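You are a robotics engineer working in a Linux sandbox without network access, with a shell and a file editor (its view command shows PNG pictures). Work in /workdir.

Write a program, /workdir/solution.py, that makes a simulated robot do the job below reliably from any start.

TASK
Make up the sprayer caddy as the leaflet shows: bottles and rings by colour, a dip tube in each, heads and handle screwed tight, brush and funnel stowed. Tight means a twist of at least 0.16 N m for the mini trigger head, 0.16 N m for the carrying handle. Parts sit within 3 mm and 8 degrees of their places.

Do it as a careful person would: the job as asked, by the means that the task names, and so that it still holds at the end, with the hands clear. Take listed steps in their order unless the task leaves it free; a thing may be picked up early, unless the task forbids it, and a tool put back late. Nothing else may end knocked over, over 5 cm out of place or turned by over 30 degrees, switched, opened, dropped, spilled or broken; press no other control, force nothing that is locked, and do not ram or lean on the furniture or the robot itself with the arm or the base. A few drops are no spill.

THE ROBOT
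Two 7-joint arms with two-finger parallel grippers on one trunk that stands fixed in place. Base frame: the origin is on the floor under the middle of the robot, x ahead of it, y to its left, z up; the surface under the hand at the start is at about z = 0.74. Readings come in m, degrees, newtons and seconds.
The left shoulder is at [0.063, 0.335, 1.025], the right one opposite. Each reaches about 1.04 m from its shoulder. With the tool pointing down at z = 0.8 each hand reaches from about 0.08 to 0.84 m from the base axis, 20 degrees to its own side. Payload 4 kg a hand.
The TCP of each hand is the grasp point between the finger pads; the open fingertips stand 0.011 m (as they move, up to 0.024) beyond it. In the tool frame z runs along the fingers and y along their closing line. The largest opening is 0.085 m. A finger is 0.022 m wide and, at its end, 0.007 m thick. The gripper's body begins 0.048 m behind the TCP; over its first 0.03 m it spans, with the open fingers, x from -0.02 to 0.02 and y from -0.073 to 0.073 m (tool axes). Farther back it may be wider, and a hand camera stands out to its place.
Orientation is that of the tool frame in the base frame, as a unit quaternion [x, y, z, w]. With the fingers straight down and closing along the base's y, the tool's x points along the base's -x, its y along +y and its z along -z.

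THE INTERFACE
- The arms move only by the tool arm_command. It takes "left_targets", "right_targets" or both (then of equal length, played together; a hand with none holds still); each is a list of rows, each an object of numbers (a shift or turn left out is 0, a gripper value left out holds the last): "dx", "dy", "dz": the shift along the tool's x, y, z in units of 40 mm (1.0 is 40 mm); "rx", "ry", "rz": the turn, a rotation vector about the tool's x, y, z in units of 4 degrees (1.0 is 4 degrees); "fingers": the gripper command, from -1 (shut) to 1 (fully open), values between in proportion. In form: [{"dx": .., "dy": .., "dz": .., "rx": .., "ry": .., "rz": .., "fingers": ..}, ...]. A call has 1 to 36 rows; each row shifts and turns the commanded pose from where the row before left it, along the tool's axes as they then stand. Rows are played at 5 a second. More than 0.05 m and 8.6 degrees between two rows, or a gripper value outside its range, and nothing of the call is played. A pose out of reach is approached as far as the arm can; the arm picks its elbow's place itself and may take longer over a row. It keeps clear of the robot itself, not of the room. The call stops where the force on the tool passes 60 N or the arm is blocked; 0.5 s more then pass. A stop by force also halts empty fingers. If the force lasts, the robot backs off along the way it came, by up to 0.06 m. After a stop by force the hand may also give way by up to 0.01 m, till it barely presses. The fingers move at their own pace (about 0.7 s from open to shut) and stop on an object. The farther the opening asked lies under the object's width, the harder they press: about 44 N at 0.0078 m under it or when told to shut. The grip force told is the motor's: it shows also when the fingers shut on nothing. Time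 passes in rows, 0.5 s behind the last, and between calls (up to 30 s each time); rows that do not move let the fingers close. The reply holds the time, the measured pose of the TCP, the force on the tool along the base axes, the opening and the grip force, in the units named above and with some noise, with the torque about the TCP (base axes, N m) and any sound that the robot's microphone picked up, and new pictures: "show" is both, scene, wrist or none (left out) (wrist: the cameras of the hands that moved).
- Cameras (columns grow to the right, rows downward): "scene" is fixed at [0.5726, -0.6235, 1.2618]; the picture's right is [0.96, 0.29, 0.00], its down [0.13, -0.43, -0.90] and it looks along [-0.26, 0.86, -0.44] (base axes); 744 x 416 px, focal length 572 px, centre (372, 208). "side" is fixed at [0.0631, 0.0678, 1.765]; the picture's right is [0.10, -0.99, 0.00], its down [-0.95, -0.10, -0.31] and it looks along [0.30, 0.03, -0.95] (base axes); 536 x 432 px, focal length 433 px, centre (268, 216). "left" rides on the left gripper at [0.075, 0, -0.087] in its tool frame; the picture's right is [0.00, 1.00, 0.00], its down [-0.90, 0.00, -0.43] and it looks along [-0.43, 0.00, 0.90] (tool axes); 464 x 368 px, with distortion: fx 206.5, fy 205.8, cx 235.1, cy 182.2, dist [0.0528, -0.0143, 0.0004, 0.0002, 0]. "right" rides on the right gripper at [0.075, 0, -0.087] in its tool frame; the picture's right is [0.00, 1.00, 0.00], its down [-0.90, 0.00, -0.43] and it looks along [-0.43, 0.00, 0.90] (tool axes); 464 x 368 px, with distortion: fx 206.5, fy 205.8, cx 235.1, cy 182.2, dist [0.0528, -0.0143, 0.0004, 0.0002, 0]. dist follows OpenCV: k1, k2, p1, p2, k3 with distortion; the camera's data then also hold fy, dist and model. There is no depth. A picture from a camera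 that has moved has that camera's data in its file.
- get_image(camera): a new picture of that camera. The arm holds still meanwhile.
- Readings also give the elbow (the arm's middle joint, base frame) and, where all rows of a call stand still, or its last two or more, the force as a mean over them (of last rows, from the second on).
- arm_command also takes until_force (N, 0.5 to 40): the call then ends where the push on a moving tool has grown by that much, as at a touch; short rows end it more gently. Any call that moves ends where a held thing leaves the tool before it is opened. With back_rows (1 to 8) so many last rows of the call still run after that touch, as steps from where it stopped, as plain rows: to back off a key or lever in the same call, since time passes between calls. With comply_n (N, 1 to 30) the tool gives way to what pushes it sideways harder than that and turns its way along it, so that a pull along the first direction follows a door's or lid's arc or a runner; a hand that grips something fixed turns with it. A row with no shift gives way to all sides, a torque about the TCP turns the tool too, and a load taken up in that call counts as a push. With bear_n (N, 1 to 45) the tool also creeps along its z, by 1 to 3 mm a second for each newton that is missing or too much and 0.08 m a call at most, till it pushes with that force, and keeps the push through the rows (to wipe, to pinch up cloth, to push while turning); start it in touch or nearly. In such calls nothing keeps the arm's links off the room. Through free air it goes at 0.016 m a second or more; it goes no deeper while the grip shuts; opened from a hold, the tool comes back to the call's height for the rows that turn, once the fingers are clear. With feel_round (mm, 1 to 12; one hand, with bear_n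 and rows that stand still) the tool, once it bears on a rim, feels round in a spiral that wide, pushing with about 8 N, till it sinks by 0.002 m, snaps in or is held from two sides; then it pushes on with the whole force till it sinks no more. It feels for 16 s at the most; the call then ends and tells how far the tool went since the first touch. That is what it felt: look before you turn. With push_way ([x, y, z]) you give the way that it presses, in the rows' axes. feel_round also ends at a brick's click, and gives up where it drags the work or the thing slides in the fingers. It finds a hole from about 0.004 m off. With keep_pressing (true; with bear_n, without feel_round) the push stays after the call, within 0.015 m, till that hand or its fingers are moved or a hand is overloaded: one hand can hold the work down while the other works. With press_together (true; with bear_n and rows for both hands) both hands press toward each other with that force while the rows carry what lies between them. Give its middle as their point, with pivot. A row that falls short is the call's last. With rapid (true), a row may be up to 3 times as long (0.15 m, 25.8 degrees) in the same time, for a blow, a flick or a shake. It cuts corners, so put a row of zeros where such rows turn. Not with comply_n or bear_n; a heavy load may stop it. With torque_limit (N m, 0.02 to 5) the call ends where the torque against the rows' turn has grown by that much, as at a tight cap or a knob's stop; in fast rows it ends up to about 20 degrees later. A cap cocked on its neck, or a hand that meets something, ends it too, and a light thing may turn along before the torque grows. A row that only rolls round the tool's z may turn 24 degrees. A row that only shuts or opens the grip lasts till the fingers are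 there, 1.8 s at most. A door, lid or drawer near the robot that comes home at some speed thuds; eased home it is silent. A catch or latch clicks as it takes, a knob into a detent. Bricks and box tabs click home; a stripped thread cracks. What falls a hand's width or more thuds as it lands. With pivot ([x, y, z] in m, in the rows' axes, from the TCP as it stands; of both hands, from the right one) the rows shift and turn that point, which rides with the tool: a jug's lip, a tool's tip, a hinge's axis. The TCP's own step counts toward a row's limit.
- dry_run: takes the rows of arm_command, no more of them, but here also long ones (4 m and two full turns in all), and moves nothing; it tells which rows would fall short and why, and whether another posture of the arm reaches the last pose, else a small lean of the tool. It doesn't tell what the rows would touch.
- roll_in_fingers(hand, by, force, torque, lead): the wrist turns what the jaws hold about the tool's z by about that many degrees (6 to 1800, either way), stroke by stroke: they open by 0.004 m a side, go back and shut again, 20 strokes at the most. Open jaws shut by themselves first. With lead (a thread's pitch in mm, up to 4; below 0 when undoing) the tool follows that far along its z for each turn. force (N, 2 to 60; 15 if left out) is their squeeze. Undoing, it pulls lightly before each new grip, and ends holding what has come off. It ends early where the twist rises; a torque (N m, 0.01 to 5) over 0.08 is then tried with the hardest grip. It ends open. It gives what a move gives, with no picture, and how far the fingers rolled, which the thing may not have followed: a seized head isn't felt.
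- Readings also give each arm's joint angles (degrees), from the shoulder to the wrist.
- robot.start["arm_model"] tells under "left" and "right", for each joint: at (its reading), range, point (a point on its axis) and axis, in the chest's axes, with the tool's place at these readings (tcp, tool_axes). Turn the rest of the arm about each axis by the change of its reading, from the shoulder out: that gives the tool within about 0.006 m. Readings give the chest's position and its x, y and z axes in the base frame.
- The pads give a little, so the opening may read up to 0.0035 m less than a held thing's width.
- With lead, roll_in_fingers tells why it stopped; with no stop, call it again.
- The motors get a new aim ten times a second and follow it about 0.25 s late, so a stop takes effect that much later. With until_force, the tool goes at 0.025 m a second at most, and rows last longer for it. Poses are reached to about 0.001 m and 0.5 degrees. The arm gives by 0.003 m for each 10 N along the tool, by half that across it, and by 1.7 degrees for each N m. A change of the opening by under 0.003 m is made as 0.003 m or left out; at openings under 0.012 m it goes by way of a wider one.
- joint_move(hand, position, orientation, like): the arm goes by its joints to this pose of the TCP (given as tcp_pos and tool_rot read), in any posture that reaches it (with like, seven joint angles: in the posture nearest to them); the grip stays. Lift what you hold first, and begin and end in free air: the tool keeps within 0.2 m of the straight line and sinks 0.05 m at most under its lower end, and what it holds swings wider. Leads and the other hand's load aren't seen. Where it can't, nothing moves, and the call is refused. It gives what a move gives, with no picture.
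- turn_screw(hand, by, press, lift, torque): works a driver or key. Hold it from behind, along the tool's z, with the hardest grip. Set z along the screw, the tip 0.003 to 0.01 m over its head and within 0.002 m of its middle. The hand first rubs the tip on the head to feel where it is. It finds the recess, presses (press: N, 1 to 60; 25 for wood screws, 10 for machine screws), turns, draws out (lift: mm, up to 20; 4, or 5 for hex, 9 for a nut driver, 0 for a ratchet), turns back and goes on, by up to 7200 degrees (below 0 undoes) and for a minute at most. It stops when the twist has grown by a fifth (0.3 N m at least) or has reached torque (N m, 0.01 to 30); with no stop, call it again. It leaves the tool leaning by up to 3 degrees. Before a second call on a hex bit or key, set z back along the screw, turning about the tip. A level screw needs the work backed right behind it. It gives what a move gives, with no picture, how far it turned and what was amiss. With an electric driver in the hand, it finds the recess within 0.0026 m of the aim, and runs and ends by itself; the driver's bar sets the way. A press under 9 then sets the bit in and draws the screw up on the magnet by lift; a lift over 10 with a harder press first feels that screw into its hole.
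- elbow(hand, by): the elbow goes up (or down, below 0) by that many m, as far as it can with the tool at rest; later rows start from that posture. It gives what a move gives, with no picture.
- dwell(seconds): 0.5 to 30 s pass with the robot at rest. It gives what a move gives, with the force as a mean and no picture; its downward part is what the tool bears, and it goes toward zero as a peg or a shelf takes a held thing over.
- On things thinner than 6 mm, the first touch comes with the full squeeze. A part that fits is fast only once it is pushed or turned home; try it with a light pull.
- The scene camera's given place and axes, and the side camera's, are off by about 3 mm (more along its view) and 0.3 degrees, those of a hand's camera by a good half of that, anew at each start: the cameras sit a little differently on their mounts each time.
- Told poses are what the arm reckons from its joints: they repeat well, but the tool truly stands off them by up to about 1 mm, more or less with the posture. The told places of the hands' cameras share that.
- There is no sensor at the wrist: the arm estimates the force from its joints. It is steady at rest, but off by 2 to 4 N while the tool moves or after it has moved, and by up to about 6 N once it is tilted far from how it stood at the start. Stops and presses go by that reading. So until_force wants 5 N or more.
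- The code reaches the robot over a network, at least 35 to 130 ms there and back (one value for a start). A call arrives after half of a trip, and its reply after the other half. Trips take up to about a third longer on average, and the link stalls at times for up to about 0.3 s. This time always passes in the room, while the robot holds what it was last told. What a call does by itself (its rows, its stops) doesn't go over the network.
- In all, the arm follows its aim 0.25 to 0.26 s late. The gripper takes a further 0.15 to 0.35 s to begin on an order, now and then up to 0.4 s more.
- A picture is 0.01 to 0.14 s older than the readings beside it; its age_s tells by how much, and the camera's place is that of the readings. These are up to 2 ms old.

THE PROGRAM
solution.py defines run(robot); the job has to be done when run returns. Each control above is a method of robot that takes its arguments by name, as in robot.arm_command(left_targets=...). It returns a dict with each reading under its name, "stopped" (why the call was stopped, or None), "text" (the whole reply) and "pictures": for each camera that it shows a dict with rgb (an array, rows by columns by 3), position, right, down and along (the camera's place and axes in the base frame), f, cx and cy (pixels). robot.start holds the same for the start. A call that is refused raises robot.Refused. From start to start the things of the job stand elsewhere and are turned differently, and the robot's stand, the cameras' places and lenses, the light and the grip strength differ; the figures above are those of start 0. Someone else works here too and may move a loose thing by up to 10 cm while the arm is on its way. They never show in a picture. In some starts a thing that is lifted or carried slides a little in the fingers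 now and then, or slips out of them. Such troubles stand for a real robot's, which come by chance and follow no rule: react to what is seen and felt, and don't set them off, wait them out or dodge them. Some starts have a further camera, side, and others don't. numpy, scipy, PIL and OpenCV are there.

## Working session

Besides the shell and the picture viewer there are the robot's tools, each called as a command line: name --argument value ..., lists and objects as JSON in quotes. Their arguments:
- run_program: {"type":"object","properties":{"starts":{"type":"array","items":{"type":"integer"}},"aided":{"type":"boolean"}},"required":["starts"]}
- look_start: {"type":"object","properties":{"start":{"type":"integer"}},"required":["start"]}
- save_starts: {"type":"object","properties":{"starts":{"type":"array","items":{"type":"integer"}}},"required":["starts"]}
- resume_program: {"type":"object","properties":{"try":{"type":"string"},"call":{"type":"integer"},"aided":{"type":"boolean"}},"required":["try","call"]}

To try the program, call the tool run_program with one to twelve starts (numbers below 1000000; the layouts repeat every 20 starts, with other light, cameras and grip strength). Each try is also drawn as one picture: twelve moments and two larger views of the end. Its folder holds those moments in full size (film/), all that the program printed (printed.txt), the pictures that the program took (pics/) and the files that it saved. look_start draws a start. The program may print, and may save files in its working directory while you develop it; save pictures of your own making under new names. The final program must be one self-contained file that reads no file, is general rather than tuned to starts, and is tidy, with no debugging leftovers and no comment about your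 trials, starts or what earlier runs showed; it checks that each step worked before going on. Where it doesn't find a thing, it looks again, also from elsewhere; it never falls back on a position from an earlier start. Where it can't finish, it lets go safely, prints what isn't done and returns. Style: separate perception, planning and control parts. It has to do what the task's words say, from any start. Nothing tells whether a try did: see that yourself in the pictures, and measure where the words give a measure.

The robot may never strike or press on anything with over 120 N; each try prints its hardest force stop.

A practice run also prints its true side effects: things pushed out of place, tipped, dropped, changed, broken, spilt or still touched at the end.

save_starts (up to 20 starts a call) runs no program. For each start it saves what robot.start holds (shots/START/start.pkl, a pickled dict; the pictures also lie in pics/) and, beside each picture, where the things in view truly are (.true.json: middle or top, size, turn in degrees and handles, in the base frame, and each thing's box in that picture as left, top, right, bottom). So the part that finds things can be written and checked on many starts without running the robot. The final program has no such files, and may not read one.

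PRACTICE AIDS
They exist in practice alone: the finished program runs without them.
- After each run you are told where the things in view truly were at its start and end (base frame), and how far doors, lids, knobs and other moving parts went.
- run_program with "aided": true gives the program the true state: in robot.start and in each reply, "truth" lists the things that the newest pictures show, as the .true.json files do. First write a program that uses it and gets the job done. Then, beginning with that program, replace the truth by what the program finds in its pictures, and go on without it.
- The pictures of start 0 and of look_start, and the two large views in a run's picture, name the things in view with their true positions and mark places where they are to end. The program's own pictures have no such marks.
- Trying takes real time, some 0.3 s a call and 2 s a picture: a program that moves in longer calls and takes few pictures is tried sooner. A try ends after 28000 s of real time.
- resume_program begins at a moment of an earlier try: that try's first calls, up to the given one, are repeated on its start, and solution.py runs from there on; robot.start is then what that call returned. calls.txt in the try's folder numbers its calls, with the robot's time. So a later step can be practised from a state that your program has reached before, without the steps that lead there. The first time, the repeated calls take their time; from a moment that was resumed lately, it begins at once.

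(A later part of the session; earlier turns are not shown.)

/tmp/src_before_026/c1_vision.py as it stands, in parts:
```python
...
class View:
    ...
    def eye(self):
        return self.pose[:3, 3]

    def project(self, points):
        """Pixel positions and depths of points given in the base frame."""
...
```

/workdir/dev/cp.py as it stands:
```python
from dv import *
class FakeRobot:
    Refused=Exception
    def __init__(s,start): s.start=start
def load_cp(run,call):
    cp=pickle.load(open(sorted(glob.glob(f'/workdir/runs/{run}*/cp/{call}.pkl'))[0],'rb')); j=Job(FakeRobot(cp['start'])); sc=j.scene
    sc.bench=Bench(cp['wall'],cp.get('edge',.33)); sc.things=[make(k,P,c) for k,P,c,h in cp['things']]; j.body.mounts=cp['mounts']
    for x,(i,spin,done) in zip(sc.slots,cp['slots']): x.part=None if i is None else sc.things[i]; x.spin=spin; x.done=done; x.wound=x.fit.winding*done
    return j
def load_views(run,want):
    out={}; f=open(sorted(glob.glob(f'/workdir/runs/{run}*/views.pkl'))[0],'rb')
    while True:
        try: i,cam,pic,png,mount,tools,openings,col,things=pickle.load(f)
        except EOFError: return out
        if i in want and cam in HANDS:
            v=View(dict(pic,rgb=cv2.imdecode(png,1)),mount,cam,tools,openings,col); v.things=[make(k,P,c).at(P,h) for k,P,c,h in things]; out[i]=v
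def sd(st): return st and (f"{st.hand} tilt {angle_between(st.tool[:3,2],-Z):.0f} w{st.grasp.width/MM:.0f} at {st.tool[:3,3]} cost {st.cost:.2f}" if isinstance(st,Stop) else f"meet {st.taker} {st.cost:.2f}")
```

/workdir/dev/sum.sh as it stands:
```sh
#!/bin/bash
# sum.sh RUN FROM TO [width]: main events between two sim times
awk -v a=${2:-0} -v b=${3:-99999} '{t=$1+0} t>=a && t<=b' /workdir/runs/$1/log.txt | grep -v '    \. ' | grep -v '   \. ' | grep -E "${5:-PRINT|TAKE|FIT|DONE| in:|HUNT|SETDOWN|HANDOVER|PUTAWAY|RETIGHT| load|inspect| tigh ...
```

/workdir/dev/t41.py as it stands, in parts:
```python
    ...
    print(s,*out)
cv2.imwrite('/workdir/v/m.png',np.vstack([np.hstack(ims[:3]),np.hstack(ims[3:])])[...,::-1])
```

run_program --starts '[10,11,12,13,14,15,16,17,18,19]' --aided true

```text
start 10: the program ran to its end; ended at 1733 s after 1083 calls; force stops 0; side effects: none; picture: runs/026_start10/film.png
truly, at the start (base frame, m): sprayer caddy middle [0.575, 0.1, 0.765], turned -90.0 degrees; blue square bottle middle [0.533, 0.426, 0.79], turned 89.0 degrees; blue neck ring middle [0.405, 0.066, 0.744], turned -57.0 degrees; dip tube middle [0.602, -0.188, 0.799], turned 90.0 degrees; red square bottle middle [0.446, 0.296, 0.79], turned 98.0 degrees; red neck ring middle [0.492, 0.366, 0.744], turned 179.0 degrees; dip tube middle [0.566, -0.188, 0.799], turned 90.0 degrees; yellow square bottle middle [0.594, 0.258, 0.79], turned -165.0 degrees; yellow neck ring middle [0.36, 0.13, 0.744], turned 27.0 degrees; dip tube middle [0.53, -0.187, 0.799], turned 90.0 degrees; green square bottle middle [0.605, 0.386, 0.79], turned 159.0 degrees; green neck ring middle [0.53, 0.266, 0.744], turned -19.0 degrees; dip tube middle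 [0.494, -0.187, 0.799], turned 90.0 degrees; neck brush middle [0.454, -0.187, 0.798], turned 90.0 degrees; mini funnel middle [0.404, -0.186, 0.78], turned 90.0 degrees; mini trigger head middle [0.638, -0.091, 0.764], turned -28.0 degrees
truly, at the end (base frame, m): sprayer caddy middle [0.576, 0.1, 0.765], turned -90.0 degrees; blue square bottle middle [0.626, 0.149, 0.796], turned 88.0 degrees; blue neck ring middle [0.627, 0.15, 0.828], turned -27.0 degrees; dip tube middle [0.627, 0.15, 0.812], turned 115.0 degrees; red square bottle middle [0.627, 0.049, 0.796], turned 90.0 degrees; red neck ring middle [0.627, 0.049, 0.828], turned 136.0 degrees; dip tube middle [0.627, 0.05, 0.812], turned 102.0 degrees; yellow square bottle middle [0.527, 0.15, 0.796], turned 179.0 degrees; yellow neck ring middle [0.527, 0.15, 0.828], turned 4.0 degrees; dip tube middle [0.527, 0.15, 0.812], turned 76.0 degrees; green square bottle middle [0.526, 0.05, 0.796], turned 87.0 degrees; green neck ring middle [0.527, 0.049, 0.828], turned -40.0 degrees; dip tube middle [0.527, 0.049, 0.812], turned 61.0 degrees; neck brush middle [0.642, 0.099, 0.796], turned 57.0 degrees; mini funnel middle [0.512, 0.1, 0.778], turned 122.0 degrees; mini trigger head middle [0.536, 0.047, 0.859], turned 166.0 degrees
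751s Trouble: the right hand did not get hold of the head.
790s Trouble: no free route for the left hand.
1187s Trouble: the right hand cannot turn back for a new grip.
1219s Trouble: no way to get hold of the head at the yellow pocket.
1230s Trouble: no way to get hold of the head at the yellow pocket.
1241s Trouble: no way to get hold of the head at the yellow pocket.
1253s Trouble: no way to get hold of the head at the yellow pocket.
1263s Trouble: no way to get hold of the head at the yellow pocket.
1274s Trouble: no way to get hold of the head at the yellow pocket.
1319s Trouble: no way to take and fit the head at the red pocket.
1372s Trouble: no way to take and fit the head at the red pocket.
1422s Trouble: no way to take and fit the head at the red pocket.
1733s Not done: head at the yellow pocket, head at the red pocket. 
sim 1733 cpu 138 real 2403 calls 1083 mem 165

start 11: the program ran to its end; ended at 1755 s after 1051 calls; force stops 0; side effects: none; picture: runs/026_start11/film.png
truly, at the start (base frame, m): sprayer caddy middle [0.568, 0.109, 0.765], turned -89.0 degrees; blue square bottle middle [0.445, 0.375, 0.79], turned 66.0 degrees; blue neck ring middle [0.398, 0.111, 0.744], turned -164.0 degrees; dip tube middle [0.622, -0.191, 0.799], turned 86.0 degrees; red square bottle middle [0.516, 0.332, 0.79], turned 23.0 degrees; red neck ring middle [0.378, 0.253, 0.744], turned -151.0 degrees; dip tube middle [0.586, -0.189, 0.799], turned 86.0 degrees; yellow square bottle middle [0.681, 0.249, 0.79], turned -38.0 degrees; yellow neck ring middle [0.365, 0.002, 0.744], turned -165.0 degrees; dip tube middle [0.55, -0.187, 0.799], turned 86.0 degrees; green square bottle middle [0.586, 0.271, 0.79], turned 15.0 degrees;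 green neck ring middle [0.51, 0.265, 0.744], turned 123.0 degrees; dip tube middle [0.514, -0.184, 0.799], turned 86.0 degrees; neck brush middle [0.474, -0.182, 0.798], turned 86.0 degrees; mini funnel middle [0.403, -0.217, 0.772], turned 4.0 degrees; mini trigger head middle [0.663, -0.046, 0.752], turned -89.0 degrees
truly, at the end (base frame, m): sprayer caddy middle [0.578, 0.116, 0.765], turned -96.0 degrees; blue square bottle middle [0.633, 0.161, 0.796], turned -8.0 degrees; blue neck ring middle [0.632, 0.16, 0.828], turned -157.0 degrees; dip tube middle [0.632, 0.161, 0.812], turned 107.0 degrees; red square bottle middle [0.623, 0.061, 0.796], turned -8.0 degrees; red neck ring middle [0.623, 0.061, 0.828], turned -177.0 degrees; dip tube middle [0.623, 0.061, 0.812], turned 106.0 degrees; yellow square bottle middle [0.533, 0.17, 0.796], turned -98.0 degrees; yellow neck ring middle [0.534, 0.17, 0.828], turned -139.0 degrees; dip tube middle [0.533, 0.17, 0.812], turned 141.0 degrees; green square bottle middle [0.524, 0.071, 0.796], turned -8.0 degrees; green neck ring middle [0.524, 0.07, 0.828], turned 95.0 degrees; dip tube middle [0.524, 0.071, 0.812], turned 157.0 degrees; neck brush middle [0.644, 0.109, 0.796], turned 124.0 degrees; mini funnel middle [0.515, 0.121, 0.778], turned 51.0 degrees; mini trigger head middle [0.522, 0.06, 0.858], turned 81.0 degrees
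893s Trouble: the head at the yellow pocket does not go in.
967s Trouble: the head at the yellow pocket does not go in.
1755s The caddy is made up. 
sim 1755 cpu 91 real 2930 calls 1051 mem 167

start 12: the program ran to its end; ended at 1662 s after 975 calls; force stops 0; side effects: none; picture: runs/026_start12/film.png
truly, at the start (base frame, m): sprayer caddy middle [0.502, 0.089, 0.765], turned -96.0 degrees; blue square bottle middle [0.324, 0.333, 0.79], turned 4.0 degrees; blue neck ring middle [0.317, 0.118, 0.744], turned 150.0 degrees; dip tube middle [0.508, -0.202, 0.799], turned 93.0 degrees; red square bottle middle [0.381, 0.262, 0.79], turned 79.0 degrees; red neck ring middle [0.328, 0.182, 0.744], turned -3.0 degrees; dip tube middle [0.472, -0.204, 0.799], turned 93.0 degrees; yellow square bottle middle [0.487, 0.237, 0.79], turned -59.0 degrees; yellow neck ring middle [0.327, 0.039, 0.744], turned -138.0 degrees; dip tube middle [0.436, -0.205, 0.799], turned 93.0 degrees; green square bottle middle [0.433, 0.41, 0.79], turned 150.0 degrees; green neck ring middle [0.238, 0.037, 0.744], turned 60.0 degrees; dip tube middle [0.401, -0.207, 0.799], turned 93.0 degrees; neck brush middle [0.361, -0.209, 0.798], turned 93.0 degrees; mini funnel middle [0.311, -0.212, 0.78], turned 93.0 degrees; mini trigger head middle [0.579, -0.046, 0.752], turned 77.0 degrees
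truly, at the end (base frame, m): sprayer caddy middle [0.498, 0.091, 0.765], turned -99.0 degrees; blue square bottle middle [0.555, 0.133, 0.796], turned -11.0 degrees; blue neck ring middle [0.555, 0.133, 0.828], turned 125.0 degrees; dip tube middle [0.555, 0.132, 0.812], turned 142.0 degrees; red square bottle middle [0.54, 0.034, 0.796], turned 80.0 degrees; red neck ring middle [0.541, 0.034, 0.828], turned -27.0 degrees; dip tube middle [0.541, 0.033, 0.812], turned 98.0 degrees; yellow square bottle middle [0.456, 0.148, 0.796], turned -101.0 degrees; yellow neck ring middle [0.456, 0.147, 0.828], turned -144.0 degrees; dip tube middle [0.456, 0.147, 0.812], turned -179.0 degrees; green square bottle middle [0.441, 0.049, 0.796], turned 79.0 degrees; green neck ring middle [0.441, 0.049, 0.828], turned 33.0 degrees; dip tube middle [0.441, 0.049, 0.812], turned 122.0 degrees; neck brush middle [0.563, 0.081, 0.796], turned 115.0 degrees; mini funnel middle [0.434, 0.1, 0.778], turned 96.0 degrees; mini trigger head middle [0.464, 0.154, 0.859], turned -141.0 degrees
1422s Trouble: the handle does not go in.
1662s The caddy is made up. 
sim 1662 cpu 90 real 2796 calls 975 mem 164

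start 13: the program ran to its end; ended at 1621 s after 908 calls; force stops 0; side effects: none; picture: runs/026_start13/film.png
truly, at the start (base frame, m): sprayer caddy middle [0.533, 0.06, 0.765], turned 92.0 degrees; blue square bottle middle [0.4, 0.348, 0.79], turned 137.0 degrees; blue neck ring middle [0.306, 0.071, 0.744], turned 58.0 degrees; dip tube middle [0.56, -0.195, 0.799], turned 90.0 degrees; red square bottle middle [0.394, 0.24, 0.79], turned 115.0 degrees; red neck ring middle [0.298, 0.31, 0.744], turned -118.0 degrees; dip tube middle [0.524, -0.195, 0.799], turned 90.0 degrees; yellow square bottle middle [0.489, 0.199, 0.79], turned -91.0 degrees; yellow neck ring middle [0.395, 0.083, 0.744], turned -158.0 degrees; dip tube middle [0.488, -0.195, 0.799], turned 90.0 degrees; green square bottle middle [0.474, 0.345, 0.79], turned -84.0 degrees; green neck ring middle [0.275, 0.2, 0.744], turned -100.0 degrees; dip tube middle [0.452, -0.195, 0.799], turned 90.0 degrees; neck brush middle [0.412, -0.195, 0.798], turned 90.0 degrees; mini funnel middle [0.362, -0.195, 0.78], turned 90.0 degrees; mini trigger head middle [0.632, -0.151, 0.752], turned 175.0 degrees
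truly, at the end (base frame, m): sprayer caddy middle [0.543, 0.069, 0.765], turned 84.0 degrees; blue square bottle middle [0.488, 0.024, 0.796], turned 82.0 degrees; blue neck ring middle [0.489, 0.024, 0.828], turned 17.0 degrees; dip tube middle [0.489, 0.023, 0.812], turned 86.0 degrees; red square bottle middle [0.499, 0.124, 0.796], turned 82.0 degrees; red neck ring middle [0.499, 0.124, 0.828], turned -157.0 degrees; dip tube middle [0.499, 0.123, 0.812], turned 109.0 degrees; yellow square bottle middle [0.588, 0.014, 0.796], turned -98.0 degrees; yellow neck ring middle [0.588, 0.013, 0.828], turned 175.0 degrees; dip tube middle [0.588, 0.014, 0.812], turned 87.0 degrees; green square bottle middle [0.598, 0.113, 0.796], turned -98.0 degrees; green neck ring middle [0.599, 0.113, 0.828], turned -147.0 degrees; dip tube middle [0.598, 0.113, 0.812], turned -13.0 degrees; neck brush middle [0.478, 0.076, 0.796], turned -81.0 degrees; mini funnel middle [0.607, 0.062, 0.778], turned 44.0 degrees; mini trigger head middle [0.509, 0.121, 0.858], turned 165.0 degrees
293s Not where it was: green ring.
1621s The caddy is made up. 
sim 1621 cpu 90 real 2578 calls 908 mem 166

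start 14: the program ran to its end; ended at 2019 s after 1286 calls; force stops 0; side effects: none; picture: runs/026_start14/film.png
truly, at the start (base frame, m): sprayer caddy middle [0.552, 0.109, 0.765], turned -85.0 degrees; blue square bottle middle [0.442, 0.415, 0.79], turned -118.0 degrees; blue neck ring middle [0.397, 0.144, 0.744], turned 82.0 degrees; dip tube middle [0.571, -0.215, 0.799], turned 89.0 degrees; red square bottle middle [0.402, 0.232, 0.79], turned 61.0 degrees; red neck ring middle [0.31, 0.273, 0.744], turned 119.0 degrees; dip tube middle [0.535, -0.214, 0.799], turned 89.0 degrees; yellow square bottle middle [0.508, 0.253, 0.79], turned 168.0 degrees; yellow neck ring middle [0.368, 0.0, 0.744], turned 84.0 degrees; dip tube middle [0.499, -0.213, 0.799], turned 89.0 degrees; green square bottle middle [0.592, 0.351, 0.79], turned 54.0 degrees; green neck ring middle [0.313, 0.137, 0.744], turned -112.0 degrees; dip tube middle [0.463, -0.213, 0.799], turned 89.0 degrees; neck brush middle [0.423, -0.212, 0.798], turned 89.0 degrees; mini funnel middle [0.384, -0.151, 0.772], turned -152.0 degrees; mini trigger head middle [0.676, -0.067, 0.752], turned -77.0 degrees
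truly, at the end (base frame, m): sprayer caddy middle [0.56, 0.115, 0.765], turned -92.0 degrees; blue square bottle middle [0.612, 0.163, 0.796], turned 175.0 degrees; blue neck ring middle [0.613, 0.162, 0.828], turned 51.0 degrees; dip tube middle [0.612, 0.162, 0.812], turned 61.0 degrees; red square bottle middle [0.608, 0.063, 0.796], turned 85.0 degrees; red neck ring middle [0.608, 0.063, 0.828], turned 77.0 degrees; dip tube middle [0.608, 0.064, 0.812], turned 85.0 degrees; yellow square bottle middle [0.512, 0.167, 0.796], turned 175.0 degrees; yellow neck ring middle [0.512, 0.167, 0.828], turned 106.0 degrees; dip tube middle [0.512, 0.168, 0.812], turned 83.0 degrees; green square bottle middle [0.508, 0.067, 0.796], turned -5.0 degrees; green neck ring middle [0.508, 0.067, 0.828], turned -137.0 degrees; dip tube middle [0.508, 0.067, 0.812], turned 54.0 degrees; neck brush middle [0.626, 0.113, 0.796], turned 137.0 degrees; mini funnel middle [0.496, 0.117, 0.778], turned -145.0 degrees; mini trigger head middle [0.51, 0.057, 0.859], turned 104.0 degrees
416s Trouble: the ring at the blue pocket does not go in.
724s Trouble: the head at the green pocket does not go in.
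786s Trouble: the head at the green pocket does not go in.
882s Trouble: the head at the yellow pocket does not go in.
962s Trouble: the head at the yellow pocket does not go in.
1505s Trouble: the head at the yellow pocket does not go in.
1567s Trouble: the head at the yellow pocket does not go in.
2019s The caddy is made up. 
sim 2019 cpu 98 real 3411 calls 1286 mem 166

start 15: the program ran to its end; ended at 1604 s after 906 calls; force stops 0; side effects: none; picture: runs/026_start15/film.png
truly, at the start (base frame, m): sprayer caddy middle [0.475, 0.1, 0.765], turned -90.0 degrees; blue square bottle middle [0.388, 0.392, 0.79], turned -172.0 degrees; blue neck ring middle [0.27, 0.116, 0.744], turned 90.0 degrees; dip tube middle [0.626, -0.211, 0.799], turned 89.0 degrees; red square bottle middle [0.349, 0.25, 0.79], turned 94.0 degrees; red neck ring middle [0.302, 0.185, 0.744], turned -52.0 degrees; dip tube middle [0.59, -0.211, 0.799], turned 89.0 degrees; yellow square bottle middle [0.538, 0.265, 0.79], turned 121.0 degrees; yellow neck ring middle [0.288, 0.006, 0.744], turned -161.0 degrees; dip tube middle [0.554, -0.21, 0.799], turned 89.0 degrees; green square bottle middle [0.462, 0.319, 0.79], turned 98.0 degrees; green neck ring middle [0.29, 0.318, 0.744], turned -65.0 degrees; dip tube middle [0.518, -0.21, 0.799], turned 89.0 degrees; neck brush middle [0.478, -0.209, 0.798], turned 89.0 degrees; mini funnel middle [0.428, -0.209, 0.78], turned 89.0 degrees; mini trigger head middle [0.595, -0.065, 0.752], turned -170.0 degrees
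truly, at the end (base frame, m): sprayer caddy middle [0.477, 0.101, 0.765], turned -90.0 degrees; blue square bottle middle [0.527, 0.151, 0.796], turned 177.0 degrees; blue neck ring middle [0.527, 0.151, 0.828], turned 75.0 degrees; dip tube middle [0.528, 0.151, 0.812], turned 160.0 degrees; red square bottle middle [0.527, 0.05, 0.796], turned 87.0 degrees; red neck ring middle [0.527, 0.05, 0.828], turned -80.0 degrees; dip tube middle [0.527, 0.051, 0.812], turned 172.0 degrees; yellow square bottle middle [0.427, 0.151, 0.796], turned 87.0 degrees; yellow neck ring middle [0.428, 0.151, 0.828], turned -139.0 degrees; dip tube middle [0.427, 0.151, 0.812], turned 135.0 degrees; green square bottle middle [0.427, 0.051, 0.796], turned 87.0 degrees; green neck ring middle [0.427, 0.051, 0.828], turned -93.0 degrees; dip tube middle [0.427, 0.051, 0.812], turned 114.0 degrees; neck brush middle [0.543, 0.101, 0.796], turned 134.0 degrees; mini funnel middle [0.413, 0.101, 0.778], turned 106.0 degrees; mini trigger head middle [0.517, 0.15, 0.858], turned 6.0 degrees
1288s Trouble: the left hand did not get hold of the handle.
1604s The caddy is made up. 
sim 1604 cpu 87 real 2457 calls 906 mem 166

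start 16: the program ran to its end; ended at 1685 s after 983 calls; force stops 0; side effects: none; picture: runs/026_start16/film.png
truly, at the start (base frame, m): sprayer caddy middle [0.564, 0.218, 0.765], turned -74.0 degrees; blue square bottle middle [0.358, 0.49, 0.79], turned 89.0 degrees; blue neck ring middle [0.389, 0.203, 0.744], turned 154.0 degrees; dip tube middle [0.652, -0.102, 0.799], turned 89.0 degrees; red square bottle middle [0.434, 0.498, 0.79], turned 3.0 degrees; red neck ring middle [0.333, 0.385, 0.744], turned 64.0 degrees; dip tube middle [0.616, -0.101, 0.799], turned 89.0 degrees; yellow square bottle middle [0.488, 0.393, 0.79], turned 20.0 degrees; yellow neck ring middle [0.398, 0.131, 0.744], turned 170.0 degrees; dip tube middle [0.58, -0.1, 0.799], turned 89.0 degrees; green square bottle middle [0.572, 0.414, 0.79], turned 29.0 degrees; green neck ring middle [0.32, 0.269, 0.744], turned 137.0 degrees; dip tube middle [0.545, -0.099, 0.799], turned 89.0 degrees; neck brush middle [0.505, -0.098, 0.798], turned 89.0 degrees; mini funnel middle [0.455, -0.097, 0.78], turned 89.0 degrees; mini trigger head middle [0.656, 0.024, 0.752], turned -62.0 degrees
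truly, at the end (base frame, m): sprayer caddy middle [0.57, 0.22, 0.765], turned -79.0 degrees; blue square bottle middle [0.609, 0.279, 0.796], turned 9.0 degrees; blue neck ring middle [0.61, 0.278, 0.828], turned 163.0 degrees; dip tube middle [0.61, 0.279, 0.812], turned 129.0 degrees; red square bottle middle [0.628, 0.181, 0.796], turned -81.0 degrees; red neck ring middle [0.628, 0.18, 0.828], turned 15.0 degrees; dip tube middle [0.628, 0.18, 0.812], turned 99.0 degrees; yellow square bottle middle [0.511, 0.26, 0.796], turned 10.0 degrees; yellow neck ring middle [0.511, 0.261, 0.828], turned -173.0 degrees; dip tube middle [0.511, 0.26, 0.812], turned 107.0 degrees; green square bottle middle [0.53, 0.162, 0.796], turned 9.0 degrees; green neck ring middle [0.53, 0.162, 0.828], turned 112.0 degrees; dip tube middle [0.53, 0.162, 0.812], turned 94.0 degrees; neck brush middle [0.635, 0.232, 0.796], turned 87.0 degrees; mini funnel middle [0.507, 0.208, 0.778], turned 115.0 degrees; mini trigger head middle [0.628, 0.17, 0.858], turned 87.0 degrees
576s Trouble: the tube is not in the hand as it should be.
615s Trouble: the tube at the blue pocket does not sit as it should.
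1685s The caddy is made up. 
sim 1685 cpu 101 real 2673 calls 983 mem 167

start 17: the program ran to its end; ended at 1583 s after 1024 calls; force stops 0; side effects: none; picture: runs/026_start17/film.png
truly, at the start (base frame, m): sprayer caddy middle [0.593, 0.102, 0.765], turned -93.0 degrees; blue square bottle middle [0.446, 0.276, 0.79], turned 31.0 degrees; blue neck ring middle [0.403, 0.107, 0.744], turned 141.0 degrees; dip tube middle [0.659, -0.192, 0.799], turned 87.0 degrees; red square bottle middle [0.527, 0.255, 0.79], turned 32.0 degrees; red neck ring middle [0.416, 0.356, 0.744], turned -164.0 degrees; dip tube middle [0.624, -0.19, 0.799], turned 87.0 degrees; yellow square bottle middle [0.625, 0.246, 0.79], turned -160.0 degrees; yellow neck ring middle [0.37, 0.027, 0.744], turned 130.0 degrees; dip tube middle [0.588, -0.189, 0.799], turned 87.0 degrees; green square bottle middle [0.7, 0.31, 0.79], turned 19.0 degrees; green neck ring middle [0.442, 0.201, 0.744], turned -51.0 degrees; dip tube middle [0.552, -0.187, 0.799], turned 87.0 degrees; neck brush middle [0.512, -0.185, 0.798], turned 87.0 degrees; mini funnel middle [0.462, -0.182, 0.78], turned 87.0 degrees; mini trigger head middle [0.712, -0.099, 0.752], turned -96.0 degrees
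truly, at the end (base frame, m): sprayer caddy middle [0.596, 0.103, 0.765], turned -94.0 degrees; blue square bottle middle [0.65, 0.149, 0.796], turned -4.0 degrees; blue neck ring middle [0.65, 0.149, 0.828], turned 164.0 degrees; dip tube middle [0.649, 0.15, 0.812], turned 98.0 degrees; red square bottle middle [0.642, 0.05, 0.796], turned -7.0 degrees; red neck ring middle [0.642, 0.05, 0.828], turned 175.0 degrees; dip tube middle [0.641, 0.05, 0.812], turned 107.0 degrees; yellow square bottle middle [0.55, 0.157, 0.796], turned 173.0 degrees; yellow neck ring middle [0.549, 0.157, 0.828], turned 148.0 degrees; dip tube middle [0.55, 0.157, 0.812], turned 154.0 degrees; green square bottle middle [0.542, 0.057, 0.796], turned -7.0 degrees; green neck ring middle [0.541, 0.057, 0.828], turned -67.0 degrees; dip tube middle [0.541, 0.057, 0.812], turned 141.0 degrees; neck brush middle [0.662, 0.099, 0.796], turned 113.0 degrees; mini funnel middle [0.531, 0.108, 0.778], turned -8.0 degrees; mini trigger head middle [0.712, -0.099, 0.752], turned -96.0 degrees
1153s Trouble: no way to take and fit the head at the blue pocket.
1213s Trouble: no way to take and fit the head at the blue pocket.
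1266s Trouble: no way to take and fit the head at the blue pocket.
1320s Trouble: no way to take and fit the handle.
1371s Trouble: no way to take and fit the handle.
1420s Trouble: no way to take and fit the handle.
1497s Trouble: the funnel does not go in.
1583s Not done: head at the blue pocket, handle. 
sim 1583 cpu 120 real 2279 calls 1024 mem 179

start 18: the program ran to its end; ended at 1714 s after 965 calls; force stops 0; side effects: none; picture: runs/026_start18/film.png
truly, at the start (base frame, m): sprayer caddy middle [0.516, 0.123, 0.765], turned -87.0 degrees; blue square bottle middle [0.341, 0.342, 0.79], turned 18.0 degrees; blue neck ring middle [0.354, 0.091, 0.744], turned 114.0 degrees; dip tube middle [0.562, -0.196, 0.799], turned 93.0 degrees; red square bottle middle [0.365, 0.273, 0.79], turned -85.0 degrees; red neck ring middle [0.277, 0.26, 0.744], turned 92.0 degrees; dip tube middle [0.526, -0.198, 0.799], turned 93.0 degrees; yellow square bottle middle [0.561, 0.273, 0.79], turned -79.0 degrees; yellow neck ring middle [0.279, 0.092, 0.744], turned 36.0 degrees; dip tube middle [0.49, -0.2, 0.799], turned 93.0 degrees; green square bottle middle [0.486, 0.29, 0.79], turned 16.0 degrees; green neck ring middle [0.33, 0.173, 0.744], turned 82.0 degrees; dip tube middle [0.454, -0.201, 0.799], turned 93.0 degrees; neck brush middle [0.414, -0.203, 0.798], turned 93.0 degrees; mini funnel middle [0.364, -0.206, 0.78], turned 93.0 degrees; mini trigger head middle [0.647, -0.114, 0.752], turned -29.0 degrees
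truly, at the end (base frame, m): sprayer caddy middle [0.521, 0.127, 0.765], turned -92.0 degrees; blue square bottle middle [0.572, 0.176, 0.796], turned -3.0 degrees; blue neck ring middle [0.572, 0.177, 0.828], turned 148.0 degrees; dip tube middle [0.573, 0.176, 0.812], turned 79.0 degrees; red square bottle middle [0.569, 0.076, 0.796], turned -94.0 degrees; red neck ring middle [0.569, 0.076, 0.828], turned 57.0 degrees; dip tube middle [0.569, 0.076, 0.812], turned 70.0 degrees; yellow square bottle middle [0.472, 0.179, 0.796], turned -94.0 degrees; yellow neck ring middle [0.473, 0.179, 0.828], turned 7.0 degrees; dip tube middle [0.473, 0.179, 0.812], turned 83.0 degrees; green square bottle middle [0.469, 0.079, 0.796], turned -4.0 degrees; green neck ring middle [0.469, 0.078, 0.828], turned 51.0 degrees; dip tube middle [0.469, 0.078, 0.812], turned 75.0 degrees; neck brush middle [0.587, 0.125, 0.796], turned 9.0 degrees; mini funnel middle [0.457, 0.13, 0.778], turned 100.0 degrees; mini trigger head middle [0.462, 0.179, 0.859], turned 1.0 degrees
1056s Trouble: the head at the red pocket does not go in.
1462s Trouble: no free route for the right hand.
1714s The caddy is made up. 
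sim 1714 cpu 94 real 2802 calls 965 mem 166

start 19: the program ran to its end; ended at 1408 s after 814 calls; force stops 0; side effects: none; picture: runs/026_start19/film.png
truly, at the start (base frame, m): sprayer caddy middle [0.518, 0.192, 0.765], turned -89.0 degrees; blue square bottle middle [0.375, 0.45, 0.79], turned 41.0 degrees; blue neck ring middle [0.344, 0.144, 0.744], turned 23.0 degrees; dip tube middle [0.634, -0.077, 0.799], turned 94.0 degrees; red square bottle middle [0.438, 0.356, 0.79], turned -94.0 degrees; red neck ring middle [0.374, 0.297, 0.744], turned 131.0 degrees; dip tube middle [0.598, -0.08, 0.799], turned 94.0 degrees; yellow square bottle middle [0.611, 0.366, 0.79], turned -72.0 degrees; yellow neck ring middle [0.277, 0.088, 0.744], turned 51.0 degrees; dip tube middle [0.562, -0.082, 0.799], turned 94.0 degrees; green square bottle middle [0.453, 0.434, 0.79], turned 124.0 degrees; green neck ring middle [0.362, 0.215, 0.744], turned 12.0 degrees; dip tube middle [0.526, -0.085, 0.799], turned 94.0 degrees; neck brush middle [0.486, -0.088, 0.798], turned 94.0 degrees; mini funnel middle [0.405, -0.055, 0.753], turned -88.0 degrees; mini trigger head middle [0.67, 0.034, 0.752], turned -82.0 degrees
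truly, at the end (base frame, m): sprayer caddy middle [0.527, 0.198, 0.765], turned -95.0 degrees; blue square bottle middle [0.581, 0.244, 0.796], turned -7.0 degrees; blue neck ring middle [0.58, 0.244, 0.828], turned 56.0 degrees; dip tube middle [0.581, 0.244, 0.812], turned 108.0 degrees; red square bottle middle [0.572, 0.144, 0.796], turned -97.0 degrees; red neck ring middle [0.572, 0.144, 0.828], turned 115.0 degrees; dip tube middle [0.572, 0.145, 0.812], turned 90.0 degrees; yellow square bottle middle [0.481, 0.252, 0.796], turned -96.0 degrees; yellow neck ring middle [0.481, 0.252, 0.828], turned 74.0 degrees; dip tube middle [0.481, 0.252, 0.812], turned 95.0 degrees; green square bottle middle [0.473, 0.153, 0.796], turned 86.0 degrees; green neck ring middle [0.474, 0.152, 0.828], turned -1.0 degrees; dip tube middle [0.473, 0.152, 0.812], turned 100.0 degrees; neck brush middle [0.593, 0.192, 0.796], turned 71.0 degrees; mini funnel middle [0.463, 0.203, 0.778], turned -147.0 degrees; mini trigger head middle [0.572, 0.239, 0.859], turned 28.0 degrees
1115s Trouble: no free route for the left hand.
1408s The caddy is made up. 
sim 1408 cpu 86 real 2033 calls 814 mem 169
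```

```bash
cd /workdir; dev/sum.sh 026_start10 690 1330 190 | head -90
```

```text
725s c445 u61  tight head from 75 turned 721 spin 75
731s c450 u61  inspect head at the green pocket True m-0.31 s0.75 d[-0.8 -0.2 -1. ] r[-0.4 -0.  -0. ] truth-est [-1.2  0.7  0.1] tilt 0 v93 ov111
731s c450 u61 DONE head at the green pocket
731s c450 u62 TAKE head right tilt 14 w27 at [ 0.5746 -0.1127  0.7819] cost 0.27 open 0.041 rise 0.020 0.0015
751s c465 u63 PRINT Trouble: the right hand did not get hold of the head.
764s c478 u68 TAKE head left tilt 34 w46 at [ 0.555  -0.1073  0.7754] cost 0.41 open 0.060 rise 0.020 0.0015
790s c487 u73 PRINT Trouble: no free route for the left hand.
809s c500 u78 TAKE head left tilt 3 w46 at [ 0.5548 -0.1163  0.7734] cost 0.52 open 0.060 rise 0.016 0.0015
838s c515 u79  load head m-0.14 s0.78 d[ 0.2  0.9 -0.4] r[-0.4  0.4 -0.4] [-1.4 23.8 18.2]  v106  px1.5 ov120
838s c515 u80 SETDOWN head left tilt 21 w46 at [0.4533 0.2912 0.7689] cost 0.52 open 0.060 rise 0.015
857s c523 u81  load head m-0.18 s0.76 d[ 1.4 -0.  -1.7] r[-1.1  1.  -0.2] [-0.2 22.9 16.9]  v108 SLID px2.0 ov121
866s c527 u82 TAKE head right tilt 14 w27 at [0.4634 0.2576 0.7709] cost 0.55 open 0.041 rise 0.016 0.0015
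896s c547 u83  load head m0.10 s0.61 d[ 0.1 -0.6  0.2] r[ 0.8 -2.9  1.3] [ 5.  -0.6 18.2]  v113  px1.1 ov126
896s c547 u83 HANDOVER head left [ 0.5198 -0.0185  1.0178] 0.22
913s c556 u84  offered head m-0.50 s0.77 d[1.1 2.4 0.7] r[6.1 3.4 3.2] v115 ov127
928s c564 u84  load head m-0.35 s0.79 d[ 1.1  0.4 -1.2] r[-0.4  1.7  0. ] [ 1.1  0.4 52.2]  v116  px0.8 ov128
928s c564 u84 FIT head at the blue pocket left tilt 2 w18 at [0.6268 0.1501 0.8942] cost 0.08 open 0.032 rise 0.025
938s c571 u85  load head m-0.26 s0.66 d[ 3.3  0.7 -2.1] r[-0.3 -0.1 -0.3] [ 3.3  0.7 51.2]  v118 SLID px2.9 ov130
940s c574 u85  load head m-0.25 s0.67 d[ 0.5 -0.2 -0.4] r[0.3 0.3 0.3] [ 3.8  0.5 50.9]  v119  px0.3 ov132
949s c579 u86  in: head True calls 5 d[0.7 0.6 2.9] r[-0.   0.1 -0. ] seat [0.6275 0.1499 0.842 ]
1017s c607 u86  tight head from -60 turned 721 spin -61
1023s c612 u86  inspect head at the blue pocket True m-0.27 s0.70 d[ 0.3 -0.2  0.1] r[ 0.7 -0.4  0. ]  v120 ov134
1023s c612 u86 DONE head at the blue pocket
1023s c612 u89 TAKE head left tilt 8 w46 at [ 0.5019 -0.0357  0.7744] cost 0.47 open 0.060 rise 0.016 0.0015
1050s c629 u90  load head m-0.15 s0.68 d[-0.1 -0.2 -0.6] r[ 0.7 -0.4 -0.4] [  1.8 -23.1  16. ]  v123  px0.6 ov137
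1050s c629 u91 SETDOWN head left tilt 20 w46 at [0.523  0.2792 0.7685] cost 0.42 open 0.060 rise 0.015
1067s c637 u91  load head m-0.14 s0.66 d[-1.2  0.   0.5] r[ 0.4  0.2 -1.2] [  0.6 -22.9  17.2]  v125  px0.8 ov138
1075s c641 u92 TAKE head left tilt 6 w27 at [0.547  0.2695 0.7718] cost 0.29 open 0.041 rise 0.016 0.0015
1095s c654 u92  load head m-0.16 s0.64 d[-1.5 -0.5  0.3] r[ 0.4  0.8 -1. ] [-4.3 -0.5 17.4]  v128  px1.3 ov141
1095s c654 u92 HANDOVER head right [0.4601 0.0414 0.9867] 0.15
1108s c663 u93  offered head m0.05 s0.64 d[ 0.5 -1.6  0.2] r[ 1.   0.7 -4.8] v130 ov142
1122s c671 u93  load head m-0.09 s0.74 d[ 3.1  0.2 -1.5] r[-0.1  6.5  0.9] [ 3.1  0.2 51.9]  v131  px2.0 ov143
1122s c671 u93 FIT head at the yellow pocket right tilt 6 w18 at [0.5242 0.1507 0.8939] cost 0.11 open 0.032 rise 0.025
1122s c671 u93 REFUSED joint_move it found no way there; nothing moved
1134s c679 u94  load head m-0.07 s0.70 d[ 3.8 -1.1 -1.8] r[-1.6  7.7 -0.3] [ 3.8 -1.1 51.6]  v133 SLID px2.6 ov145
1137s c682 u94  load head m-0.11 s0.74 d[-0.1  0.3  0.2] r[-0.7 -0.6 -0.7] [ 3.7 -0.8 51.8]  v134  px0.5 ov147
1169s c705 u94  in: head True calls 23 d[-2.   0.1  2.2] r[-0.   0.1  0. ] seat [0.5264 0.1491 0.842 ]
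1187s c711 u95 PRINT Trouble: the right hand cannot turn back for a new grip.
1208s c724 u95 RETIGHTEN head at the yellow pocket
1219s c734 u95  inspect head at the yellow pocket True m0.23 s0.70 d[ 0.4 -0.1  0.4] r[-0.2 -0.1  0. ]  v140 ov149
1219s c734 u95 PRINT Trouble: no way to get hold of the head at the yellow pocket.
1221s c736 u95 RETIGHTEN head at the yellow pocket
1230s c746 u96  inspect head at the yellow pocket True m0.21 s0.71 d[ 0.5 -0.3  0.6] r[-0.2 -0.   0. ]  v143 ov150
1230s c746 u96 PRINT Trouble: no way to get hold of the head at the yellow pocket.
1232s c748 u96 RETIGHTEN head at the yellow pocket
1241s c758 u96  inspect head at the yellow pocket True m0.20 s0.72 d[ 0.5 -0.2  0.6] r[-0.1 -0.1 -0. ]  v146 ov151
1241s c758 u96 PRINT Trouble: no way to get hold of the head at the yellow pocket.
1244s c760 u96 RETIGHTEN head at the yellow pocket
1253s c770 u97  inspect head at the yellow pocket True m0.20 s0.69 d[ 0.6 -0.1  0.5] r[-0.1 -0.3 -0. ]  v149 ov152
1253s c770 u97 PRINT Trouble: no way to get hold of the head at the yellow pocket.
1255s c772 u97 RETIGHTEN head at the yellow pocket
1263s c782 u97  inspect head at the yellow pocket True m0.21 s0.73 d[ 0.5 -0.1  0.8] r[ 0.  -0.1 -0. ]  v152 ov153
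1263s c782 u97 PRINT Trouble: no way to get hold of the head at the yellow pocket.
1265s c784 u97 RETIGHTEN head at the yellow pocket
1274s c794 u98  inspect head at the yellow pocket True m0.19 s0.70 d[ 0.6 -0.2  0.6] r[ 0.1 -0.4 -0. ]  v155 ov154
1274s c794 u98 PRINT Trouble: no way to get hold of the head at the yellow pocket.
1305s c823 u102 search head m0.08 s0.20 False [ 0.2294 -0.0629  0.7659] tilt 55  ov155
1319s c833 u104 search head m-0.19 s0.38 False [ 0.2492 -0.0389  0.7658] tilt 95  ov156
1319s c833 u107 search head m-0.03 s0.24 False [ 0.2415 -0.1608  0.8781] tilt 45  ov157
1319s c833 u107 HUNT head None 1
1319s c833 u107 PRINT Trouble: no way to take and fit the head at the red pocket.
```

```bash
cd /workdir; dev/sum.sh 026_start17 0 130 190 'search|SURV' | grep -E "head|handle|SURV"; dev/sum.sh 026_start17 1080 1600 190 | head -60
```

```text
41s c28 u17 search handle m0.21 s0.27 False [0.2018 0.1858 0.7505] tilt 90  ov13
69s c40 u23 search head m0.39 s0.69 True [ 0.4239 -0.005   0.7528] tilt 95  ov15
69s c40 u26 search head m0.33 s0.69 True [ 0.5386 -0.0481  0.7533] tilt 81  ov16
69s c40 u30 search head m0.20 s0.65 True [ 0.4901 -0.1049  0.7738] tilt 0  ov17
69s c40 u33 search head m-0.18 s0.21 False [0.2346 0.0282 0.7573] tilt 96  ov18
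69s c40 u33 SURVEYED wall Bench(wall=0.4860000000000001, edge=0.32400000000000007) 22
1104s c665 u68  tight head from 15 turned 749 spin -14
1110s c670 u68  inspect head at the red pocket True m-0.31 s0.73 d[ 0.  -0.1 -0.2] r[-0.3  0.3 -0. ]  v111 ov132
1110s c670 u68 DONE head at the red pocket
1140s c697 u72 search head m0.09 s0.15 False [ 0.234  -0.0621  0.7731] tilt 54  ov133
1153s c707 u74 search head m-0.11 s0.30 False [ 0.222  -0.098   0.7663] tilt 111  ov134
1153s c707 u77 search head m-0.08 s0.22 False [ 0.2495 -0.1666  0.885 ] tilt 56  ov135
1153s c707 u77 HUNT head None 1
1153s c707 u77 PRINT Trouble: no way to take and fit the head at the blue pocket.
1201s c747 u81 search head m0.03 s0.18 False [ 0.2345 -0.0623  0.7732] tilt 53  ov136
1213s c757 u83 search head m-0.10 s0.20 False [ 0.2208 -0.095   0.778 ] tilt 168  ov137
1213s c757 u86 search head m-0.09 s0.19 False [ 0.2211 -0.0957  0.7745] tilt 149  ov138
1213s c757 u86 HUNT head None 1
1213s c757 u86 PRINT Trouble: no way to take and fit the head at the blue pocket.
1252s c787 u91 search head m0.01 s0.19 False [ 0.2222 -0.0638  0.7567] tilt 54  ov139
1266s c797 u92 search head m-0.11 s0.21 False [ 0.2213 -0.0964  0.7773] tilt 166  ov140
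1266s c797 u96 search head m-0.19 s0.28 False [ 0.2211 -0.0993  0.7621] tilt 111  ov141
1266s c797 u96 HUNT head None 1
1266s c797 u96 PRINT Trouble: no way to take and fit the head at the blue pocket.
1305s c827 u98 search handle m0.21 s0.31 False [0.2059 0.2726 0.7568] tilt 100  ov142
1320s c838 u98 search handle m0.00 s0.26 False [0.2482 0.198  0.7554] tilt 93  ov143
1320s c838 u101 search handle m0.33 s0.35 False [0.2295 0.2614 0.8623] tilt 109  ov144
1320s c838 u101 HUNT handle None 1
1320s c838 u101 PRINT Trouble: no way to take and fit the handle.
1354s c867 u103 search handle m0.19 s0.29 False [0.2092 0.2546 0.7617] tilt 98  ov145
1371s c878 u104 search handle m0.13 s0.16 False [0.221  0.1867 0.7532] tilt 98  ov146
1371s c878 u106 search handle m0.29 s0.40 False [0.2227 0.1958 0.8478] tilt 97  ov147
1371s c878 u106 HUNT handle None 1
1371s c878 u106 PRINT Trouble: no way to take and fit the handle.
1403s c907 u108 search handle m0.20 s0.40 False [0.5018 0.1292 0.7472] tilt 96  ov148
1420s c918 u109 search handle m0.24 s0.45 False [0.5016 0.1282 0.7365] tilt 91  ov149
1420s c918 u112 search handle m0.15 s0.18 False [0.4115 0.1223 0.9219] tilt 41  ov150
1420s c918 u112 HUNT handle None 1
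1420s c918 u112 PRINT Trouble: no way to take and fit the handle.
1425s c920 u113 TAKE funnel right tilt 4 w44 at [ 0.4612 -0.1831  0.8256] cost 0.00 open 0.058 rise 0.032 0.0015
1449s c934 u114  load funnel m0.03 s0.74 d[-3.8 -0.8  1.1] r[ 0.6 -3.  -0. ] [-3.4 -0.8 78.3] truth-est [-0.3  0.2  1.4] tilt 0 v183  px1.5 ov153
1449s c934 u114 FIT funnel right tilt 3 w44 at [0.532  0.1066 0.8344] cost 0.05 open 0.058 rise 0.025
1463s c944 u115  load funnel m0.02 s0.57 d[-2.9 -0.5 -1.2] r[ 0.2 -3.6  0.7] [-2.6 -0.5 76.1] truth-est [ 0.2 -1.1 -0.3] tilt 0 v185  px0.6 ov155
1466s c947 u115  load funnel m-0.07 s0.60 d[-0.3 -0.4 -1.6] r[ 0.2 -1.8  0.3] [ 0.  -0.4 75.6] truth-est [ 0.5 -2.8 -1.3] tilt 1 v186  px1.3 ov157
1493s c968 u115  in: funnel False calls 21 d[ 0.3  0.3 21.2] r[-0.  -0.1  0.3] seat [0.5315 0.109  0.756 ]
1497s c969 u115 PRINT Trouble: the funnel does not go in.
1499s c971 u115 FIT funnel right tilt 2 w44 at [0.5307 0.1113 0.8316] cost 0.15 open 0.058 rise 0.025
1514s c981 u116  load funnel m-0.01 s0.72 d[-5.7 -0.1 -2. ] r[ 1.3 -6.   0.5] [-5.4 -0.1 75.3] truth-est [ 1.2  1.8 -0.9] tilt 6 v188  px3.6 ov160
1517s c984 u117  load funnel m0.08 s0.71 d[-6.9  0.  -1.6] r[ 1.  -6.7  0.2] [-6.5  0.  75.7] truth-est [ 1.6  1.1 -1.5] tilt 1 v189  px0.5 ov162
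1522s c986 u117  in: funnel True calls 2 d[-0.1  0.  -0.1] r[-0.1 -0.  -0.1] seat [0.5309 0.1076 0.756 ]
1527s c991 u117  inspect funnel True m0.51 s0.74 d[-0.7  1.8  0.4] r[ 1.1  0.4 -0. ] truth-est [0.1 0.6 0. ] tilt 0 v190 ov164
1527s c991 u117 DONE funnel
1527s c991 u119 TAKE brush left tilt 0 w15 at [ 0.5116 -0.1846  0.8525] cost 0.15 open 0.029 rise 0.032 0.0015
1556s c1006 u119  load brush m-0.49 s0.74 d[-0.8  0.3 -0. ] r[-0.4 -0.3  0. ] [ -0.5   0.3 103.8] truth-est [-0.3 -0.2  0.4] tilt 0 v193  px0.7 ov167
1556s c1006 u119 FIT brush left tilt 0 w15 at [0.6606 0.0973 0.8618] cost 0.01 open 0.029 rise 0.023
1570s c1016 u120  load brush m-0.26 s0.82 d[-1.7  0.6 -0.1] r[-0.5 -0.6 -0. ] [ -1.4   0.6 103.7] truth-est [ 0.4 -0.1 -0.3] tilt 0 v195  px0.9 ov169
1574s c1018 u120  in: brush True calls 2 d[ 0.2 -0.3  0. ] r[0.1 0.1 0. ] seat [0.6612 0.0984 0.758 ]
1580s c1023 u120  inspect brush True m0.30 s0.83 d[ 1.  -0.9  2.2] r[-1.   0.3  0. ] truth-est [0.6 0.3 0. ] tilt 0 v196 ov171
1580s c1023 u120 DONE brush
1583s c1024 u120 PRINT Not done: head at the blue pocket, handle.
```

```bash
cd /workdir/dev; python3 - <<'EOF'
from cp import *
vs=load_views('026_start17',range(1,14)); ims=[]
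for i,v in vs.items():
    im=v.rgb.copy(); cv2.putText(im,f"{i} {v.eye.round(2)}",(3,14),0,.5,(255,0,0),1); u,d=v.project(np.array([.712,-.099,.752])); cv2.circle(im,tuple(u.astype(int).tolist()),20,(255,0,255),1); ims.append(im)
ims=ims[:12]
cv2.imwrite('/workdir/v/m.png',np.vstack([np.hstack(ims[k:k+4]) for k in (0,4,8)])[...,::-1])
EOF
cd ..; dev/sum.sh 026_start10 0 130 190 'search|SURV' | grep -E "head|handle|SURV"
```

```text
38s c28 u16 search handle m0.51 s0.67 True [0.6899 0.4143 0.7568] tilt 95  ov13
64s c40 u22 search head m0.35 s0.73 True [ 0.4965 -0.0296  0.7535] tilt 81  ov15
64s c40 u25 search head m0.21 s0.70 True [ 0.6388 -0.0925  0.7645] tilt 122 truth-est [-0.8  1.5 -0.5] tilt 123 ov16
64s c40 u27 search head m0.26 s0.67 True [ 0.5537 -0.1103  0.7484] tilt 88  ov17
64s c40 u30 search head m-0.16 s0.31 False [ 0.2421 -0.082   0.7775] tilt 41  ov18
64s c40 u30 SURVEYED wall Bench(wall=0.4860000000000001, edge=0.32600000000000007) 23
```

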